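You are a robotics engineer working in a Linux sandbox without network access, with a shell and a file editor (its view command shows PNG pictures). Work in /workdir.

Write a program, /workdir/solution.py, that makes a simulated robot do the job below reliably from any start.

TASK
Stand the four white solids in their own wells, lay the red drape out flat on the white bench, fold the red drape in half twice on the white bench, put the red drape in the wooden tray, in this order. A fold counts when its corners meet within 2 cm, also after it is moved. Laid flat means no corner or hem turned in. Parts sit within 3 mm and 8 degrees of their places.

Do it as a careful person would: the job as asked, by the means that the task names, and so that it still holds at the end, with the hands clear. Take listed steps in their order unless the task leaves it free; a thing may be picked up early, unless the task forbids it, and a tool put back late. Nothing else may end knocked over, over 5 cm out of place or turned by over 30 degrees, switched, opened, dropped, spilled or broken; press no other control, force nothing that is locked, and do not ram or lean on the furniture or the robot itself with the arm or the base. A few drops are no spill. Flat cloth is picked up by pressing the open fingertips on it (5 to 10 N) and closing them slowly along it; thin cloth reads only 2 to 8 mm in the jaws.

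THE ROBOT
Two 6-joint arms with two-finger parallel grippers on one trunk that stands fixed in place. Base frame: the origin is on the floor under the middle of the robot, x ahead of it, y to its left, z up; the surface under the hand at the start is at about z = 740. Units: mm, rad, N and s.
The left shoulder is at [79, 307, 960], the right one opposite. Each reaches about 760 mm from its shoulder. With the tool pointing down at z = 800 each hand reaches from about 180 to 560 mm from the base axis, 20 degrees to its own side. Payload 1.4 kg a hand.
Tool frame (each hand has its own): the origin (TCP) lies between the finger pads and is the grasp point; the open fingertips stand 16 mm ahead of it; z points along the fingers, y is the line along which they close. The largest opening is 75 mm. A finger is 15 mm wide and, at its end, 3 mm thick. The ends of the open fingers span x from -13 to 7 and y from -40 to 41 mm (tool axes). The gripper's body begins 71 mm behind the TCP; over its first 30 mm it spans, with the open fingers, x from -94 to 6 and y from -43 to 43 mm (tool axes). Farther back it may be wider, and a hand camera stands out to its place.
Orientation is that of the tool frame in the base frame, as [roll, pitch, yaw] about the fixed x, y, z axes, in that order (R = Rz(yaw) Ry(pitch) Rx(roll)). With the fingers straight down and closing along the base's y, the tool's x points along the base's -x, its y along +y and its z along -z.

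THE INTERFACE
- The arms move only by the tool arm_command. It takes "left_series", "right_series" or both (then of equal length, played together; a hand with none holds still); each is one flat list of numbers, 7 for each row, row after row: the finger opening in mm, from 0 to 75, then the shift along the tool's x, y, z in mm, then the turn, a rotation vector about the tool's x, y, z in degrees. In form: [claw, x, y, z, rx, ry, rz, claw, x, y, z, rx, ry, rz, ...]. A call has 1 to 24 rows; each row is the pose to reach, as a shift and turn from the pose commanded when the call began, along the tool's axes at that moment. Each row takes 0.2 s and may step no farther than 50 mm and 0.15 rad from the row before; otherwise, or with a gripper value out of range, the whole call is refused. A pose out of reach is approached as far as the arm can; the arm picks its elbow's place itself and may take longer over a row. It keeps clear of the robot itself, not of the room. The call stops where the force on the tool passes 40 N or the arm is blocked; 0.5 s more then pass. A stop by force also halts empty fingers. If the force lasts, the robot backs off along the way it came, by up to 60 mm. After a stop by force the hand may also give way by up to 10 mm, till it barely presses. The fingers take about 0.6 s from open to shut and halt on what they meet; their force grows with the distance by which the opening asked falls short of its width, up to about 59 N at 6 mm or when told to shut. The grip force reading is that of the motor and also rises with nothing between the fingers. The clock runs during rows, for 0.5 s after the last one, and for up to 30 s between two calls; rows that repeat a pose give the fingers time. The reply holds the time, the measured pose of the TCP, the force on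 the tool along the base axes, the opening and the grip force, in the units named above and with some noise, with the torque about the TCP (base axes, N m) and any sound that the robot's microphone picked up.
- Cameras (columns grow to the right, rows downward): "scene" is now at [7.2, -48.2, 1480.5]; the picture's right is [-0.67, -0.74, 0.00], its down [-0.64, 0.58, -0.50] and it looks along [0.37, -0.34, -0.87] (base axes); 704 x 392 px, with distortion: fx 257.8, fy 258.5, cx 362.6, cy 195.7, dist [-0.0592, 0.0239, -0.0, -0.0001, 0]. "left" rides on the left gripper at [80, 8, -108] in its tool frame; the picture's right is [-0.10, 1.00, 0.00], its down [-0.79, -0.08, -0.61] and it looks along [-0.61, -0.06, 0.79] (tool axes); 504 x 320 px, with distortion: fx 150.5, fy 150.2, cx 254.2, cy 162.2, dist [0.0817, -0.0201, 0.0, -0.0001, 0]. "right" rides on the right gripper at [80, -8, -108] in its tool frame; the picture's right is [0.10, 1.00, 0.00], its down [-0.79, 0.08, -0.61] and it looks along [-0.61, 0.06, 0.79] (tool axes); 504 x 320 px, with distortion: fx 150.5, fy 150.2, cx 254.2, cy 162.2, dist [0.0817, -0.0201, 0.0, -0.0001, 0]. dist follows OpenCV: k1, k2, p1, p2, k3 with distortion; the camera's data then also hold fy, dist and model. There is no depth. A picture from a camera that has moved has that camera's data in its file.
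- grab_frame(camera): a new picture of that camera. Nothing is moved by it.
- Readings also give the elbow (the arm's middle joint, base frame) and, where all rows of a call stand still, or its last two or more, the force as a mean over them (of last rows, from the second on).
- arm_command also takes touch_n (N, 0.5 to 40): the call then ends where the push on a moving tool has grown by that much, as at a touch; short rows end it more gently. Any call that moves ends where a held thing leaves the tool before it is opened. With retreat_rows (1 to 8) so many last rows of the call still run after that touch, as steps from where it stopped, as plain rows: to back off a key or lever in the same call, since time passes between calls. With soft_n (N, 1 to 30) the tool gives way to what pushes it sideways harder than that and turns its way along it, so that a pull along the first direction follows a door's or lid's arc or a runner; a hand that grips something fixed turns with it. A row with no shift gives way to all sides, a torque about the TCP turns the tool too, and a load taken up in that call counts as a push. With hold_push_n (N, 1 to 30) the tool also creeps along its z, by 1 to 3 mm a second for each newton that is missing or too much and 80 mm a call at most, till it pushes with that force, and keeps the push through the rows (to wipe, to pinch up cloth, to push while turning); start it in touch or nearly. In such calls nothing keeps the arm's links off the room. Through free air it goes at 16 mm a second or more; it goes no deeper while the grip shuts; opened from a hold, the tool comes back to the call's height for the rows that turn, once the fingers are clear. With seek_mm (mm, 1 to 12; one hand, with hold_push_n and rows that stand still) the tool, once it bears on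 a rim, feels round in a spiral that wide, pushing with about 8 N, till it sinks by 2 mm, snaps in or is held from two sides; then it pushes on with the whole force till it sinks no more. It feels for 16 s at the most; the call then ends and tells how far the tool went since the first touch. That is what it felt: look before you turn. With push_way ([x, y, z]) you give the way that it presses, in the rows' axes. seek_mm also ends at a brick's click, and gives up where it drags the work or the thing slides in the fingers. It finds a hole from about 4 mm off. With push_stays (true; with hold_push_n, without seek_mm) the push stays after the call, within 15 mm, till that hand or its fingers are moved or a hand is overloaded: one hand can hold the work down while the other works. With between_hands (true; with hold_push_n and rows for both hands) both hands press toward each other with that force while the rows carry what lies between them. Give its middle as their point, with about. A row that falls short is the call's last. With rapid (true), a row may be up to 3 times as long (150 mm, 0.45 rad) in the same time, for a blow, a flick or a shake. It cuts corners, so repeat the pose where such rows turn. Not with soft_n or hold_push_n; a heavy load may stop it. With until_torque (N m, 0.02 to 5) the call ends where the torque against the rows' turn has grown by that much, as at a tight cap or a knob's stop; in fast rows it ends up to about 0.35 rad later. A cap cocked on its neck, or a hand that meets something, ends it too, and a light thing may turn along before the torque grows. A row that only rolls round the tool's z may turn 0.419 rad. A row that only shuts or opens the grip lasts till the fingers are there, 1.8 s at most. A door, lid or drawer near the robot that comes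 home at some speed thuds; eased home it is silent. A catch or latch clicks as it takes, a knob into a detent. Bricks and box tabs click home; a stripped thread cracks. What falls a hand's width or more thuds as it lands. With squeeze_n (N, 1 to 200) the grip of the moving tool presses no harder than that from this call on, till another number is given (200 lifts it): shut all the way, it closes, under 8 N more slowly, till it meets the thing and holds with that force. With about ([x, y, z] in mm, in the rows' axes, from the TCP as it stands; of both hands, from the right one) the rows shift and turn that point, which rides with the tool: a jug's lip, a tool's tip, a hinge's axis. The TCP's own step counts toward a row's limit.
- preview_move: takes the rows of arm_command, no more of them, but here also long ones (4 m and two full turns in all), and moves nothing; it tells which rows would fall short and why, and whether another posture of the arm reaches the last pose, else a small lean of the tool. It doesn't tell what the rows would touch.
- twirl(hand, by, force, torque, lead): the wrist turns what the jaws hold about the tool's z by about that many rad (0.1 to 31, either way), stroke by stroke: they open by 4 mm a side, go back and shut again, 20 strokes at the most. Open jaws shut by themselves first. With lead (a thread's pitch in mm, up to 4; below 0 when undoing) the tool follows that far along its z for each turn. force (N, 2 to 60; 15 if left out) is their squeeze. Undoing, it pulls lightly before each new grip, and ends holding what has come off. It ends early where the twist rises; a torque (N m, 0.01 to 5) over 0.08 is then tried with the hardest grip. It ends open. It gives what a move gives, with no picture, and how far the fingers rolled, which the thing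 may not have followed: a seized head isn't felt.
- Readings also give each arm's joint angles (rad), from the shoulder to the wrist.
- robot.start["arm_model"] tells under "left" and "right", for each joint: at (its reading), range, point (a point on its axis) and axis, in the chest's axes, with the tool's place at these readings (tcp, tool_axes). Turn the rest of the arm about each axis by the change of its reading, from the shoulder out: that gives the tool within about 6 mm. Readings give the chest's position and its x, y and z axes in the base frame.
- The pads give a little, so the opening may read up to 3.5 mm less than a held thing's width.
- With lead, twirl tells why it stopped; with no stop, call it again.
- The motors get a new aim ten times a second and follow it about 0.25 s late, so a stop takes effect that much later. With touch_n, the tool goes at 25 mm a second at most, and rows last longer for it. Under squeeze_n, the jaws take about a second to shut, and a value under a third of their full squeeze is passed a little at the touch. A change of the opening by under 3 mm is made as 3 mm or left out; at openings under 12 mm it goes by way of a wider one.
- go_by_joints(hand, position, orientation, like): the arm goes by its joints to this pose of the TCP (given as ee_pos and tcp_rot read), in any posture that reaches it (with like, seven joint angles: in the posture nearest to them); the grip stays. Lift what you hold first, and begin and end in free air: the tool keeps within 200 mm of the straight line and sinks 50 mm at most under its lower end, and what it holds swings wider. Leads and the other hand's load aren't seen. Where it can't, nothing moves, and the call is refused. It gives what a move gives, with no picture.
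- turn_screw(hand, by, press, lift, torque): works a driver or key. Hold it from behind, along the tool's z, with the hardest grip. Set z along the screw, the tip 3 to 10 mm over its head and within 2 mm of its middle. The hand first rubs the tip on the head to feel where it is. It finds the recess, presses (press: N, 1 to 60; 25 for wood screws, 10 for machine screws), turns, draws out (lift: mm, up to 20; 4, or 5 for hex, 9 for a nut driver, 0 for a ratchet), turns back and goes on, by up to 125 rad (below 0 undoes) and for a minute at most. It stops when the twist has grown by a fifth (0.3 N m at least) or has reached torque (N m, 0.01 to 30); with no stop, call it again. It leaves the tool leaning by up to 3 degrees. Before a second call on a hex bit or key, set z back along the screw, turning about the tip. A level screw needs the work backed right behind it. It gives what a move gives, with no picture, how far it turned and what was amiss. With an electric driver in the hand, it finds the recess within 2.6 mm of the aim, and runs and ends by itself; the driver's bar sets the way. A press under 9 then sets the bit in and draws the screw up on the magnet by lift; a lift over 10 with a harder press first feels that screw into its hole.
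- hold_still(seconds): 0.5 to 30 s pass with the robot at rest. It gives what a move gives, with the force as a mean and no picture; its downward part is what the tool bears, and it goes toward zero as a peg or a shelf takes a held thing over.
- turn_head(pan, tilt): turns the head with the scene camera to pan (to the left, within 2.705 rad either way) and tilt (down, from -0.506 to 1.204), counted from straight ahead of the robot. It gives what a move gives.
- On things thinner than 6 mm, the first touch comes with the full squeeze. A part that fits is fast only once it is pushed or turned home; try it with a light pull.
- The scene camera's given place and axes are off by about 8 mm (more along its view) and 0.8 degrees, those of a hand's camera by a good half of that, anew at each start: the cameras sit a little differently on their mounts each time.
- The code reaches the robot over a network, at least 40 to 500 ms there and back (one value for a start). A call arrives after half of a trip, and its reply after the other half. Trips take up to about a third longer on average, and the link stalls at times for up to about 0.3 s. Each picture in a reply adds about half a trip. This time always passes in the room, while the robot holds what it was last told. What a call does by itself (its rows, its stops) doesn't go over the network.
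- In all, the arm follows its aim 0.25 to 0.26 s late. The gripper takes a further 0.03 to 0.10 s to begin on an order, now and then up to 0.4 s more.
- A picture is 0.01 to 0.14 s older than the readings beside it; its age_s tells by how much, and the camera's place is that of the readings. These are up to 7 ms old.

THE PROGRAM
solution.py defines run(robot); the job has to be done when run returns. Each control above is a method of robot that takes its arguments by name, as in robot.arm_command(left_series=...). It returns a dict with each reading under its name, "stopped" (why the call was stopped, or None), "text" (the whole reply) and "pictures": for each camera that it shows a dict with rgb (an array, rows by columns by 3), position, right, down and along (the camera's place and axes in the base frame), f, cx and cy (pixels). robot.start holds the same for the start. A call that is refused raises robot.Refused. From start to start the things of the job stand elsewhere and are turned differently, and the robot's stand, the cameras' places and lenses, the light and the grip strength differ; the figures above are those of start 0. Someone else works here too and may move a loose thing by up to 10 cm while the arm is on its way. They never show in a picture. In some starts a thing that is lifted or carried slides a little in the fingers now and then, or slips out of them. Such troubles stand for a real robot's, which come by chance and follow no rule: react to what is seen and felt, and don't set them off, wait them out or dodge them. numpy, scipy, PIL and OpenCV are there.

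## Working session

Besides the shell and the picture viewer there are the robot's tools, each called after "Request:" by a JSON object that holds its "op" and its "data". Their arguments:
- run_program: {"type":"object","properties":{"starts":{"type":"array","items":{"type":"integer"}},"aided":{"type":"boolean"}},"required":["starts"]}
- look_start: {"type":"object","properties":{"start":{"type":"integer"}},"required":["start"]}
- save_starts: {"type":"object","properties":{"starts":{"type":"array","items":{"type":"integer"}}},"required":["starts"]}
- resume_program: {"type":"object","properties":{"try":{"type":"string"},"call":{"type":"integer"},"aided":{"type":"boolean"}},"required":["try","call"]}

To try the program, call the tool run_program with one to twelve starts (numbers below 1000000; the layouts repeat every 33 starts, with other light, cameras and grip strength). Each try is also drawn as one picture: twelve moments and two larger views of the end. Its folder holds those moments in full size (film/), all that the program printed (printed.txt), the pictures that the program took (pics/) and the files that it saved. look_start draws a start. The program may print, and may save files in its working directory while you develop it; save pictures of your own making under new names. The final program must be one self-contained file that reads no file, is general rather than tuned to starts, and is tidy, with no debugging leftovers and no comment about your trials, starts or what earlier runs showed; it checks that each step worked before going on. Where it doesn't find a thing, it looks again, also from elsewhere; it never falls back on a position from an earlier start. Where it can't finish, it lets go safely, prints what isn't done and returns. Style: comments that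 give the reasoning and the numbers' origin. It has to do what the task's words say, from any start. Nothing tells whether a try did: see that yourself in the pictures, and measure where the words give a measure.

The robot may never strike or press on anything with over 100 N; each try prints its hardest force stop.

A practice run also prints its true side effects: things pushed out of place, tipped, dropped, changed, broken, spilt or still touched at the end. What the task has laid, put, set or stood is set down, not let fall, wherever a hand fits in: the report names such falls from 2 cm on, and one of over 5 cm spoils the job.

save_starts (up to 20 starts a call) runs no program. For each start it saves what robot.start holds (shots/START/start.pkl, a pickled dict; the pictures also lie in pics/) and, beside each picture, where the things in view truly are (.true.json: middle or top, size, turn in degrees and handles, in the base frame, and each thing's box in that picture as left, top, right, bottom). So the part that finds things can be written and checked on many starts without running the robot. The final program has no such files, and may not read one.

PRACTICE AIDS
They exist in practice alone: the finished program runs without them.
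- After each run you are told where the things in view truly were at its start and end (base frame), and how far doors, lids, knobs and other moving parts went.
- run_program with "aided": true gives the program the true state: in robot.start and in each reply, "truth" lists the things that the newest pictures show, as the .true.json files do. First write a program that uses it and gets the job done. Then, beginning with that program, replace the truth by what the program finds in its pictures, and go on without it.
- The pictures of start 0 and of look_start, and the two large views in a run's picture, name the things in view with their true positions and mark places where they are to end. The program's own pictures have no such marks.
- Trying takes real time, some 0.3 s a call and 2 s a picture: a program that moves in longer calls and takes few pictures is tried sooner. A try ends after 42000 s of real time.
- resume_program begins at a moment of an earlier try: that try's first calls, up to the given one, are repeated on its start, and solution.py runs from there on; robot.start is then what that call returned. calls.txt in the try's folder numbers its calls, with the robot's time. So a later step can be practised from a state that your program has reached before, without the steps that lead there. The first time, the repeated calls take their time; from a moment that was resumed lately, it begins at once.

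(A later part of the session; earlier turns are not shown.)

```bash
cd /workdir && awk '/   packet/{c++} c==1' runs/167_start146/log.txt | head -12 | cut -c1-200; grep -n "" runs/167_start146/texts.txt | sed -n '243,250p' | cut -c1-1100; head -3 runs/167_start146/calls.txt; sed -n '244,250p' runs/167_start146/calls.txt | cut -c1-400
```

```text
   packet [380.   0.] 0
T before x 190,194,-198,-201 y -103,-103,-100,-97 z 2,3,2,1 top 8 tip -234,567,227 w0.0 tip -662,-295,221 w0.0 
   ends [-1.2 -2.1] [-1.  -1.1] [1.2]
   agreement 1.00 left [406.5 160.7] [-64.  15.] -0.02 MiddlePleat
   agreement 0.98 right [477.4  20.2] [-64. -20.] -0.04 MiddlePleat
   touch [-1.8  0.6  0.5] [-0.5 -2.3  2.5]
   misses [1.4 1.4]
T pressed x 190,194,-197,-200 y -103,-103,-98,-95 z 2,3,2,1 top 8 tip -4,84,0 w47.8 tip -4,-78,0 w50.2 
T shut x 178,179,-181,-193 y -97,-98,-98,-90 z 2,3,2,1 top 23 tip -4,84,4 w2.1 tip -4,-76,5 w2.2 
   stretch 197 166
   from 240
T hang x 250,250,225,190 y 55,-100,-97,-12 z 8,17,12,1 top 207 tip 236,79,195 w2.1 tip 238,-80,196 w2.2 
243:243 arm_command {'stopped': None, 'text': "t: 531.4\nleft_ee_pos: [380.7, 149.4, 761.5]\nleft_tcp_rot: [-3.137, 0.262, 2.051]\nleft_contact_force: [1.4, -0.7, -2.9]\nleft_mean force: [2.86, -1.68, -2.76]\nleft_wrist_torque: [0.04, -0.1, 0.0]\nleft_width: 20.2\nleft_gripper_force: 0.0\nleft_joint angles: [0.436, 0.56, 0.0, 2.033, 0.34, 1.408, -0.639]\nleft_elbow: [205.1, 232.0, 1184.1]\nright_ee_pos: [458.0, -0.9, 762.3]\nright_tcp_rot: [-3.077, -0.363, 1.903]\nright_contact_force: [7.0, 3.3, -2.8]\nright_mean force: [3.51, 1.23, -2.12]\nright_wrist_torque: [0.0, -0.03, 0.04]\nright_width: 20.3\nright_gripper_force: 0.0\nright_joint angles: [0.44, 1.119, 0.0, 1.096, 0.953, 1.203, 1.663]\nright_elbow: [293.2, -189.9, 1075.1]\nleft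 joints allow a turn about the tool's z of: [1.396, -2.793]\nright joints allow a turn about the tool's z of: [0.349, -1.396]\nchest position: [-0.1, -0.2, 960.0]\nchest axes: [[1.0, 0.0, 0.0], [0.0, 1.0, 0.0], [0.0, 0.0, 1.0]]\nhead pan, tilt: [0.141, 1.089]"}
244:244 arm_command {'stopped': None, 'text': "t: 537.8\nleft_ee_pos: [380.2, 149.7, 761.9]\nleft_tcp_rot: [-3.135, 0.26, 2.053]\nleft_contact_force: [0.1, -0.1, 0.9]\nleft_mean force: [0.43, -0.23, -0.16]\nleft_wrist_torque: [0.04, -0.09, -0.06]\nleft_width: 2.1\nleft_gripper_force: 52.7\nleft_joint angles: [0.436, 0.559, 0.0, 2.033, 0.346, 1.408, -0.637]\nleft_elbow: [205.1, 232.0, 1184.1]\nright_ee_pos: [458.1, -1.1, 762.9]\nright_tcp_rot: [-3.077, -0.363, 1.903]\nright_contact_force: [2.8, 1.4, -3.5]\nright_mean force: [2.87, 1.3, -2.48]\nright_wrist_torque: [-0.01, -0.06, -0.02]\nright_width: 2.2\nright_gripper_force: 8.4\nright_joint angles: [0.44, 1.119, 0.0, 1.096, 0.956, 1.203, 1.662]\nright_elbow: [293.2, -189.9, 1075.1]\nleft joints allow a turn about the tool's z of: [1.396, -2.793]\nright joints allow a turn about the tool's z of: [0.349, -1.396]\nchest position: [-0.1, -0.2, 960.0]\nchest axes: [[1.0, 0.0, 0.0], [0.0, 1.0, 0.0], [0.0, 0.0, 1.0]]\nhead pan, tilt: [0.141, 1.089]"}
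245:245 arm_command {'stopped': None, 'text': "t: 539.4\nleft_ee_pos: [383.3, 148.5, 777.3]\nleft_tcp_rot: [3.142, 0.267, 2.051]\nleft_contact_force: [-1.1, 0.8, -3.5]\nleft_mean force: [-0.65, 0.2, -3.05]\nleft_wrist_torque: [0.01, -0.08, -0.01]\nleft_width: 2.1\nleft_gripper_force: 51.7\nleft_joint angles: [0.435, 0.522, 0.0, 2.014, 0.393, 1.408, -0.639]\nleft_elbow: [196.9, 235.9, 1188.9]\nright_ee_pos: [462.1, 0.5, 779.3]\nright_tcp_rot: [-3.091, -0.365, 1.908]\nright_contact_force: [-1.6, 0.2, -2.7]\nright_mean force: [-0.76, -0.1, -3.61]\nright_wrist_torque: [0.03, -0.03, -0.02]\nright_width: 2.2\nright_gripper_force: 8.9\nright_joint angles: [0.44, 1.093, 0.0, 1.075, 0.986, 1.203, 1.662]\nright_elbow: [290.1, -191.9, 1081.0]\nleft joints allow a turn about the tool's z of: [1.396, -2.793]\nright joints allow a turn about the tool's z of: [0.349, -1.222]\nchest position: [-0.1, -0.2, 960.0]\nchest axes: [[1.0, 0.0, 0.0], [0.0, 1.0, 0.0], [0.0, 0.0, 1.0]]\nhead pan, tilt: [0.141, 1.089]"}
246:246 arm_command {'stopped': None, 'text': "t: 541.8\nleft_ee_pos: [386.6, 148.9, 897.0]\nleft_tcp_rot: [3.133, 0.279, 2.049]\nleft_contact_force: [-1.1, -0.5, -3.1]\nleft_wrist_torque: [0.02, -0.06, 0.04]\nleft_width: 2.1\nleft_gripper_force: 51.9\nleft_joint angles: [0.431, 0.298, 0.0, 1.798, 0.817, 1.408, -0.642]\nleft_elbow: [149.1, 259.1, 1212.1]\nright_ee_pos: [464.4, -0.3, 896.2]\nright_tcp_rot: [-3.105, -0.366, 1.911]\nright_contact_force: [0.5, 0.8, -2.2]\nright_wrist_torque: [-0.01, -0.01, -0.01]\nright_width: 2.2\nright_gripper_force: 8.2\nright_joint angles: [0.436, 0.969, 0.0, 0.843, 1.332, 1.203, 1.66]\nright_elbow: [274.9, -198.9, 1109.8]\nleft joints allow a turn about the tool's z of: [1.396, -2.793]\nright joints allow a turn about the tool's z of: [0.349, -0.349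]\nchest position: [-0.1, -0.2, 960.0]\nchest axes: [[1.0, 0.0, 0.0], [0.0, 1.0, 0.0], [0.0, 0.0, 1.0]]\nhead pan, tilt: [0.141, 1.089]"}
247:247 arm_command {'stopped': None, 'text': "t: 545.1\nleft_ee_pos: [523.3, 81.9, 961.4]\nleft_tcp_rot: [2.962, 0.349, 1.545]\nleft_contact_force: [-2.7, 1.3, -2.7]\nleft_mean force: [-2.24, 0.83, -3.51]\nleft_wrist_torque: [0.05, 0.13, 0.09]\nleft_width: 2.1\nleft_gripper_force: 51.8\nleft_joint angles: [0.436, 0.806, 0.0, 0.773, 1.25, 1.332, -1.089]\nleft_elbow: [250.9, 211.2, 1143.0]\nright_ee_pos: [535.2, -90.7, 967.5]\nright_tcp_rot: [3.129, -0.377, 1.464]\nright_contact_force: [4.4, 1.8, 0.8]\nright_mean force: [6.91, 2.36, 1.01]\nright_wrist_torque: [0.05, 0.08, 0.06]\nright_width: 2.2\nright_gripper_force: 7.6\nright_joint angles: [0.229, 0.836, 0.0, 0.808, 1.356, 1.22, 1.934]\nright_elbow: [270.1, -251.0, 1137.1]\nleft joints allow a turn about the tool's z of: [0.873, -0.524]\nright joints allow a turn about the tool's z of: [0.0, -0.349]\nchest position: [-0.1, -0.2, 960.0]\nchest axes: [[1.0, 0.0, 0.0], [0.0, 1.0, 0.0], [0.0, 0.0, 1.0]]\nhead pan, tilt: [0.141, 1.089]"}
248:248 arm_command {'stopped': None, 'text': "t: 546.6\nleft_ee_pos: [525.2, 83.7, 963.5]\nleft_tcp_rot: [2.962, 0.37, 1.524]\nleft_contact_force: [-2.3, -1.0, -3.8]\nleft_mean force: [-0.67, -2.08, -3.09]\nleft_wrist_torque: [0.01, -0.04, 0.11]\nleft_width: 2.1\nleft_gripper_force: 52.0\nleft_joint angles: [0.424, 0.806, 0.0, 0.766, 1.255, 1.302, -1.119]\nleft_elbow: [252.2, 213.0, 1143.0]\nright_ee_pos: [530.7, -95.6, 961.2]\nright_tcp_rot: [-3.124, -0.379, 1.461]\nright_contact_force: [9.5, 3.4, 1.3]\nright_mean force: [10.0, 4.52, 1.95]\nright_wrist_torque: [-0.05, -0.04, -0.08]\nright_width: 2.2\nright_gripper_force: 8.2\nright_joint angles: [0.218,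 0.834, 0.0, 0.834, 1.363, 1.208, 1.916]\nright_elbow: [270.9, -252.9, 1137.0]\nleft joints allow a turn about the tool's z of: [0.873, -0.524]\nright joints allow a turn about the tool's z of: [0.0, -0.349]\nchest position: [-0.1, -0.2, 960.0]\nchest axes: [[1.0, 0.0, 0.0], [0.0, 1.0, 0.0], [0.0, 0.0, 1.0]]\nhead pan, tilt: [0.141, 1.089]"}
249:249 arm_command {'stopped': None, 'text': "t: 548.0\nleft_ee_pos: [525.5, 84.4, 965.4]\nleft_tcp_rot: [2.964, 0.384, 1.512]\nleft_contact_force: [-3.4, -2.1, -3.4]\nleft_mean force: [-2.0, -2.85, -3.11]\nleft_wrist_torque: [0.02, -0.01, 0.09]\nleft_width: 2.1\nleft_gripper_force: 52.1\nleft_joint angles: [0.415, 0.806, 0.0, 0.759, 1.264, 1.283, -1.134]\nleft_elbow: [253.1, 214.9, 1142.8]\nright_ee_pos: [527.9, -98.3, 963.4]\nright_tcp_rot: [-3.109, -0.401, 1.468]\nright_contact_force: [4.6, 4.9, 0.4]\nright_mean force: [7.94, 4.9, 0.9]\nright_wrist_torque: [-0.02, -0.03, -0.07]\nright_width: 2.2\nright_gripper_force: 8.2\nright_joint angles: [0.206, 0.836, 0.0, 0.833, 1.379, 1.178, 1.89]\nright_elbow: [270.9, -256.1, 1137.0]\nleft joints allow a turn about the tool's z of: [0.873, -0.524]\nright joints allow a turn about the tool's z of: [0.175, -0.349]\nchest position: [-0.1, -0.2, 960.0]\nchest axes: [[1.0, 0.0, 0.0], [0.0, 1.0, 0.0], [0.0, 0.0, 1.0]]\nhead pan, tilt: [0.141, 1.089]"}
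250:250 arm_command {'stopped': None, 'text': "t: 550.7\nleft_ee_pos: [527.9, 79.8, 956.6]\nleft_tcp_rot: [2.402, 0.198, 1.403]\nleft_contact_force: [6.3, -4.3, 0.2]\nleft_wrist_torque: [-0.02, 0.15, -0.03]\nleft_width: 2.1\nleft_gripper_force: 51.6\nleft_joint angles: [0.557, 0.4, 0.0, 1.667, 0.323, 1.693, -1.155]\nleft_elbow: [164.1, 234.9, 1202.9]\nright_ee_pos: [533.0, -91.2, 956.2]\nright_tcp_rot: [2.419, -0.337, 1.728]\nright_contact_force: [6.7, 1.1, 0.7]\nright_wrist_torque: [0.06, 0.16, 0.0]\nright_width: 2.2\nright_gripper_force: 8.2\nright_joint angles: [0.283, 0.342, 0.0, 1.862, 0.166, 1.407, 1.892]\nright_elbow: [164.0, -270.0, 1208.9]\nleft joints allow a turn about the tool's z of: [0.873, -3.316]\nright joints allow a turn about the tool's z of: [0.175, -4.014]\nchest position: [-0.1, -0.2, 960.0]\nchest axes: [[1.0, 0.0, 0.0], [0.0, 1.0, 0.0], [0.0, 0.0, 1.0]]\nhead pan, tilt: [0.141, 1.089]"}
1 5.5 s arm_command
2 6.9 s arm_command
3 7.2 s grab_frame
244 537.8 s arm_command
245 539.4 s arm_command
246 541.8 s arm_command
247 545.1 s arm_command
248 546.6 s arm_command
249 548.0 s arm_command
250 550.7 s arm_command
```

```bash
cd /workdir && ls && wc -l src/*.py && cat tools/b.sh
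```

```text
old
pics
runs
shots
solution.py
src
start0
tools
v
    78 src/00_head.py
   124 src/10_kin.py
   309 src/20_motion.py
   150 src/30_view.py
   189 src/35_body.py
   117 src/40_calib.py
   164 src/45_find_solids.py
   289 src/50_cell.py
   323 src/60_solids.py
    96 src/65_room.py
   155 src/70_see_drape.py
   569 src/75_hands.py
   313 src/80_spread.py
   184 src/85_fold.py
   114 src/88_stow.py
    88 src/90_job.py
   118 src/x_dev.py
     9 src/x_drape.py
     8 src/x_full.py
    21 src/x_job.py
    59 src/x_lay.py
    14 src/x_retry.py
    11 src/x_run.py
  3502 total
#!/bin/bash
# b.sh [extra files]: concatenates src/NN_*.py and the extras into solution.py
cd /workdir; python3 - "$@" <<'P'
import sys,glob
fs=sorted(glob.glob('src/[0-9]*.py'))+['src/'+a for a in sys.argv[1:]]
s='\n\n\n'.join(open(f).read().strip('\n') for f in fs)+'\n'
if len(sys.argv)==1: s=''.join(l for l in s.splitlines(True) if not l.rstrip().endswith('# dev'))
compile(s,'solution.py','exec');open('solution.py','w').write(s);print(len(s.splitlines()),'lines')
P
date
```

```bash
cd /workdir && cat src/00_head.py src/20_motion.py
```

```text
"""Seat four solids in their wells, then spread, fold and stow a drape."""
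import copy
import itertools
import re

import cv2
import numpy as np
from scipy.optimize import least_squares
from scipy.spatial.distance import cdist
from scipy.spatial.transform import Rotation

BENCH_Z = 740.0
UP = np.array([0.0, 0.0, 1.0])


class Failed(Exception):
    """A step could not be done; the text says why."""


class Stopped(Failed):
    """A move ended before its last row."""


class Moved(Failed):
    """A thing is not where it was seen, or was not gripped; nothing is spoilt yet."""


def rx(a):
    c, s = np.cos(a), np.sin(a)
    return np.array([[1, 0, 0], [0, c, -s], [0, s, c]])


def ry(a):
    c, s = np.cos(a), np.sin(a)
    return np.array([[c, 0, s], [0, 1, 0], [-s, 0, c]])


def rz(a):
    c, s = np.cos(a), np.sin(a)
    return np.array([[c, -s, 0], [s, c, 0], [0, 0, 1]])


def turn_matrix(vector):
    return cv2.Rodrigues(np.asarray(vector, float))[0]


def turn_vector(matrix):
    return cv2.Rodrigues(np.asarray(matrix, float))[0].ravel()


def norm(v):
    return np.linalg.norm(v, axis=-1)


def unit(v):
    v = np.asarray(v, float)
    return v / np.maximum(norm(v), 1e-9)[..., None]


def heading(v):
    return np.arctan2(v[1], v[0])


def level(angle):
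    """The level unit vector with that heading."""
    return np.array([np.cos(angle), np.sin(angle), 0.0])


def wrap(angle, period=2 * np.pi):
    return (angle + period / 2) % period - period / 2


def at_height(p, z):
    return np.array([p[0], p[1], z], float)


def first(items):
    return items[0]
# -------------------------------------------------------------------- motion

# The joints are springs (N m per rad) with dry friction: each comes to rest
# short of its aim by DEAD_BAND, half the width of its hysteresis loop.
STIFFNESS = np.array([80.0, 80.0, 80.0, 10.0, 10.0, 10.0])
DEAD_BAND = np.radians([0.3, 1.45, 1.0, 0.8, 0.65, 0.55])
# Behind the motor, each link trails by the play of its gear.
GEAR_PLAY = np.radians([0.14, 0.08, 0.04, 0.04, 0.07, 0.08])
JITTER = np.radians(0.15)  # the scatter of where a joint comes to rest
ROW_MM, ROW_RAD, CALL_ROWS = 48.0, 0.145, 24  # just inside arm_command's limits
ARMS_APART = 25.0  # each arm may trail its command by some 10 mm
DETOURS = sorted(itertools.product(range(0, 121, 20), range(-60, 121, 20)), key=lambda d: np.hypot(*d))
LIFT = 95.0  # how far a hand comes straight down and goes straight up
CLEAR_Z = BENCH_Z + 115  # a hand above this passes over everything on the bench


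def spread_over(knots, count, way=None):
    """So many even steps through knots that lie so far along a way; the first knot is left out."""
    way = np.arange(len(knots)) if way is None else way
    return np.array([np.interp(np.linspace(0, way[-1], count + 1)[1:], way, k) for k in np.transpose(knots)]).T


class Arm:
    """One arm: what it was told, what it reads, and how its readings err."""

    def __init__(self, hand, reading):
        self.hand, self.shoulder = hand, SHOULDER[hand]
        self.ahead = inverse(hand, self.shoulder + [300, 0, -100], tool_turn(0))
        self.set_error(np.zeros(12))
        self.wall = level(0), 1000.0  # the way to the wall behind the bench and its distance, once they are known
        self.update(reading)
        self.told, self.claw = self.read, OPEN  # the pose that the next rows count from
        self.forget_aim()

    def forget_aim(self):
        self.drag = np.zeros(6)  # the way that each joint last moved, -1 to 1
        self.aim = self.q        # the true joint angles that are aimed at
        self.push = np.zeros(3)  # the force that the tool is asked to exert
        self.trim = np.zeros(6)  # what settling has added to the command

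    def set_error(self, error):
        """Six joint offsets, then a shift and a turn of the whole arm.

        The shift is counted at a tool ahead of the shoulder, where it is least.
        """
        self.error, self.offset, self.turn = error, error[:6], turn_matrix(error[9:])
        read, true = (forward(self.hand, self.ahead + d)[0] for d in (0, self.offset))
        self.shift = read + error[6:9] - self.turn @ true

    def tool(self, q):
        """The true pose of the tool at true joint angles."""
        p, R = forward(self.hand, q)
        return self.turn @ p + self.shift, self.turn @ R

    def joints(self, p, R):
        return inverse(self.hand, (p - self.shift) @ self.turn, self.turn.T @ R)

    def update(self, reading):
        turn = Rotation.from_euler("xyz", reading[self.hand + "_tcp_rot"]).as_matrix()
        self.read = (np.array(reading[self.hand + "_ee_pos"], float), turn)
        self.width = float(reading[self.hand + "_width"])
        self.force = np.array(reading[self.hand + "_contact_force"], float)

    @property
    def q(self):
        return inverse(self.hand, *self.read) + self.offset - GEAR_PLAY * self.drag

    @property
    def pose(self):
        return self.tool(self.q)

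    @property
    def goal(self):
        return self.tool(self.aim)

    def leeways(self, p, R):
        """About the radians left to the joint stops, to singular elbow, wrist and shoulder, to robot, wall and bench."""
        q = self.joints(p, R)
        short = norm(self.tool(q)[0] - p) if q[2] <= ELBOW_STRAIGHT else 0.0
        centres, radii = p + OPEN_HAND[:, :3] @ R.T, OPEN_HAND[:, 3]
        # Within 0.35 rad of a straight elbow, its friction alone reads as 40 N and stops the arm.
        return np.append(np.minimum(q - self.offset - Q_LOW, Q_HIGH + self.offset - q),
                         [0.5 * (q[2] - ELBOW_STRAIGHT - 0.35) - short / 100, 1.25 - abs(q[4] - np.pi / 2),
                          (norm((p - R @ HAND - self.shoulder)[:2]) - 45) / 300,
                          (body_gap(self.hand, q - self.offset) - 10) / 150,
                          (self.wall[1] - centres @ self.wall[0] - radii).min() / 200,
                          (centres[:, 2] - radii - BENCH_Z)[BEHIND_FINGERS].min() / 70])

    def leeway(self, p, R):
        return self.leeways(p, R).min()

    def line(self, p, R=None, step=30.0, rows=1, start=None):
        """Joint rows that take the tool along a straight line."""
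        p0, R0 = start or self.goal
        turn = turn_vector(R0.T @ (R0 if R is None else R))
        n = int(np.ceil(max(rows, norm(p - p0) / step, norm(turn) * 280 / step)))
        return [self.joints(p0 + t * (p - p0), R0 @ turn_matrix(t * turn))
                for t in np.arange(1, n + 1) / n]

    def swing(self, p, R, floor=CLEAR_Z, step=40.0):
        """Joint rows to a pose: by the joints, but over floor and round the robot itself."""
        def cleared(q):
            place, turn = self.tool(q)
            lowest = (place[2] + OPEN_HAND[:, :3] @ turn[2] - OPEN_HAND[:, 3]).min()
            place = place + max(0.0, floor - lowest) * UP
            out = level(heading(place - self.shoulder))
            for rise, away in DETOURS:
                if self.leeway(place + rise * UP + away * out, turn) > enough:
                    return self.joints(place + rise * UP + away * out, turn)
            return q

        enough = min(0.08, self.leeway(p, R), self.leeway(*self.goal)) - 0.01
        end = self.joints(p, R)
        knots = np.array([self.aim, *map(cleared, np.linspace(self.aim, end, 25)), end])
        poses = [self.tool(q) for q in knots]
        way = np.cumsum([0] + [max(norm(b[0] - a[0]), 300 * norm(turn_vector(a[1].T @ b[1])), 1e-3)
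                               for a, b in zip(poses, poses[1:])])
        self.trim = np.zeros(6)
        return spread_over(knots, int(np.ceil(way[-1] / step)), way)

    def order(self, q, push):
        """The pose to command so that the joints come to q and the tool exerts push."""
        self.drag = np.clip(self.drag + (q - self.aim) / 0.002, -1, 1)
        self.aim, self.push = q, push
        points, _, p, _ = chain(self.hand, q)
        band = DEAD_BAND.copy()
        # The shoulder's friction grows with its load, so with the wrist's reach.
        band[1] *= 0.55 + 0.45 * norm((points[3] - points[1])[:2]) / 380
        spring = jacobian(self.hand, q)[:3].T @ push / 1000 / STIFFNESS
        told = q - self.offset + self.drag * (band + GEAR_PLAY) + spring + self.trim
        told[2] = max(told[2], ELBOW_STRAIGHT + 0.1)
        return forward(self.hand, np.clip(told, Q_LOW + 0.04, Q_HIGH - 0.04))

    def make_up(self):
        """Add to the command what each joint still lacks, where that is more than its jitter."""
        lack = self.aim - self.q
        matters = abs(lack) > JITTER + GEAR_PLAY
        # A joint that has gone too far must cross its dead band again, and then tends to jump.
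        back = matters & (lack * self.drag < 0)
        self.trim += matters * lack - back * np.sign(lack) * 2 * JITTER
        self.drag = np.where(matters, np.sign(lack), self.drag)


def in_short_rows(tracks):
    """The same tracks, with rows put in wherever a step is longer than arm_command takes."""
    rows = {arm: [arm.told] for arm in tracks}
    for poses in zip(*tracks.values()):
        steps = [(p - old[-1][0], turn_vector(old[-1][1].T @ R), claw)
                 for (p, R, claw), old in zip(poses, rows.values())]
        parts = int(max(max(norm(shift) / ROW_MM, norm(turn) / ROW_RAD) for shift, turn, _ in steps)) + 1
        for (shift, turn, claw), old in zip(steps, rows.values()):
            p, R = old[-1][:2]
            old += [(p + t * shift, R @ turn_matrix(t * turn), claw) for t in np.arange(1, parts + 1) / parts]
    return {arm: old[1:] for arm, old in rows.items()}


class Rig:
    """The robot with its two arms."""

    def __init__(self, robot):
        self.robot = robot
        self.left, self.right = self.arms = [Arm(hand, robot.start) for hand in SIDE]
        self.reply = robot.start

    def note(self, reply):
        self.reply = reply
        for arm in self.arms:
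            arm.update(reply)

    def play(self, paths, claw=None, push=(0, 0, 0), rest=2):
        """Run joint rows ({arm: rows}) while the opening and the push ramp to new values, for all or by arm.

        The wrists need two rows of rest to catch up.
        """
        n = max(len(path) for path in paths.values())
        tracks = {arm: [] for arm in paths}
        for arm, path in paths.items():
            claw0, push0 = arm.claw, arm.push
            claw1, push1 = (value[arm] if isinstance(value, dict) else value for value in (claw, push))
            claw1 = claw0 if claw1 is None else claw1
            for t, q in zip(np.arange(1, n + 1) / n, spread_over([arm.aim, *path], n)):
                pose = arm.order(q, push0 + t * (np.asarray(push1) - push0))
                opening = claw0 + t * (claw1 - claw0)
                # To narrow openings the fingers go by way of a wider one, which would ruck the cloth up.
                tracks[arm].append((*pose, opening * (opening > 13)))
            tracks[arm] += tracks[arm][-1:] * rest
        self.follow(tracks)

    def follow(self, tracks):
        """Command poses ({arm: [(place, turn, opening)]}), call after call.

        A joint that sticks in its dead band can stop a call as blocked, and a change in a pinched
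        fold as a lost load. These are worth going on after, as is a joint that grazes its end.
        """
        stops = 0
        while any(tracks.values()):
            tracks = in_short_rows(tracks)
            done = min(CALL_ROWS, *map(len, tracks.values()))
            series = {}
            for arm, track in tracks.items():
                p0, R0 = arm.told
                series[arm.hand + "_series"] = [
                    float(x) for p, R, claw in track[:done]
                    for x in (np.clip(claw, 0, OPEN), *(R0.T @ (p - p0)), *np.degrees(turn_vector(R0.T @ R)))]
            self.note(self.robot.arm_command(**series))
            short = re.search(".*out of reach.*", self.reply["text"])
            trouble = self.reply["stopped"] or (short and short[0])
            if trouble:
                print("  !", trouble[:150], [a.width for a in tracks])  # dev
                row = re.search(r"row (\d+)", trouble)
                done, stops = min(done, int(row[1])) if row else done, stops + 1 + ("outside" in trouble)
            for arm, track in tracks.items():
                arm.told, arm.claw = track[done - 1][:2], track[done - 1][2]
                if trouble:
                    self.resync(arm)
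            if trouble and (stops > 3 or not re.search("blocked|left the|at its end|this posture", trouble)):
                for arm in tracks:
                    arm.forget_aim()
                raise Stopped(trouble)
            tracks = {arm: track[done - bool(trouble and not short):] for arm, track in tracks.items()}

    def resync(self, arm):
        """Make the commanded pose known again by commanding the present one in the base frame."""
        p, R = arm.told = arm.read
        try:
            self.note(self.robot.go_by_joints(
                hand=arm.hand, position=p.tolist(),
                orientation=Rotation.from_matrix(R).as_euler("xyz").tolist(),
                like=list(self.reply[arm.hand + "_joint angles"])))
        except self.robot.Refused as refusal:
            print("The commanded pose is taken from the reading:", refusal)

    def move(self, arm, p, R=None, step=30.0, **options):
        self.play({arm: arm.line(p, R, step)}, **options)

    def stay(self, arms, rows, **options):
        """Rows in which only the opening or the push changes."""
        self.play({arm: [arm.aim] * rows for arm in arms}, **options)

    def settle(self, arms, within=2.5, tries=3):
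        """Correct the command till the tools read within so many mm of their goals."""
        for _ in range(tries):
            off = [arm for arm in arms if norm(arm.pose[0] - arm.goal[0]) > within]
            if not off:
                return
            for arm in off:
                arm.make_up()
            self.stay(off, 2, rest=0)

    def travel(self, arm, p, R, floor=CLEAR_Z, **options):
        self.travel_all({arm: (p, R)}, floor, **options)

    def travel_all(self, poses, floor=CLEAR_Z, **options):
        """Swing arms to poses ({arm: pose}), bowing outward or one after the other if that keeps them apart."""
        def gaps(rows):
            return np.array([arms_gap(*(dict(zip(rows, row)).get(arm, arm.aim) for arm in self.arms))
                             for row in zip(*rows.values())])

        paths = {arm: [arm.aim, *arm.swing(*pose, floor)] for arm, pose in poses.items()}
        n, choices = max(map(len, paths.values())) - 1, []
        bow = np.outer(np.minimum(1, 2 * np.sin(np.linspace(0, np.pi, n + 1)[1:])), [-1, 0, 0, 0, 0, 0])
        enough = min(ARMS_APART, *gaps({arm: (path[0], path[-1]) for arm, path in paths.items()})) - 2
        for aside, late in itertools.product((0.0, 0.15, 0.3, 0.5, 0.7), (None, *paths)[:2 * len(paths) - 1]):
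            rows = {arm: spread_over(path, n) + aside * bow for arm, path in paths.items()}
            if aside and min(arm.leeway(*arm.tool(q)) for arm in rows for q in rows[arm]) < 0:
                continue
            if late:
                rows = {arm: np.pad(rows[arm], [(n, 0) if arm is late else (0, n), (0, 0)], "edge") for arm in rows}
            choices.append((gaps(rows).min(), rows))
            if choices[-1][0] > enough:
                break
        self.play(max(choices, key=first)[1], **options)

    def let_go(self, arms, claw):
        """Ease the push, open and rise from where the hands truly are."""
        poses = {arm: arm.pose for arm in arms}
        for arm in arms:
            arm.trim = np.zeros(6)
        self.play({arm: arm.line(*pose) for arm, pose in poses.items()}, rest=1)
        self.stay(arms, 3, claw=claw, rest=1)
        self.play({arm: arm.line(p + np.clip(CLEAR_Z + 45 - p[2], 0, LIFT) * UP, step=12)
                   for arm, (p, _) in poses.items()})

    def back_off(self, arms):
        """After a stop: take the hands a little up and toward their shoulders, as far as they go."""
        for arm in arms:
            arm.forget_aim()
            try:
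                back = at_height(arm.shoulder - arm.goal[0], 0)
                self.move(arm, arm.goal[0] + (norm(back) - 300) / 5 * unit(back) + 40 * UP, step=20)
            except Stopped as trouble:
                print(f"The {arm.hand} hand is held up: {trouble}")

    def park(self, arms, tries=4):
        """Swing arms, folded short, to their own sides, out of the scene camera's way."""
        poses = {}
        for arm in arms:
            yaw = -SIDE[arm.hand] * np.radians(118)
            place = arm.shoulder + 210 * level(yaw) + 20 * UP
            if norm(arm.goal[0] - place) > 30:
                poses[arm] = place, tool_turn(yaw)
        try:
            if poses:
                self.travel_all(poses)
        except Stopped:
            if tries == 1:
                raise
            self.back_off(poses)
            self.park(arms, tries - 1)
```

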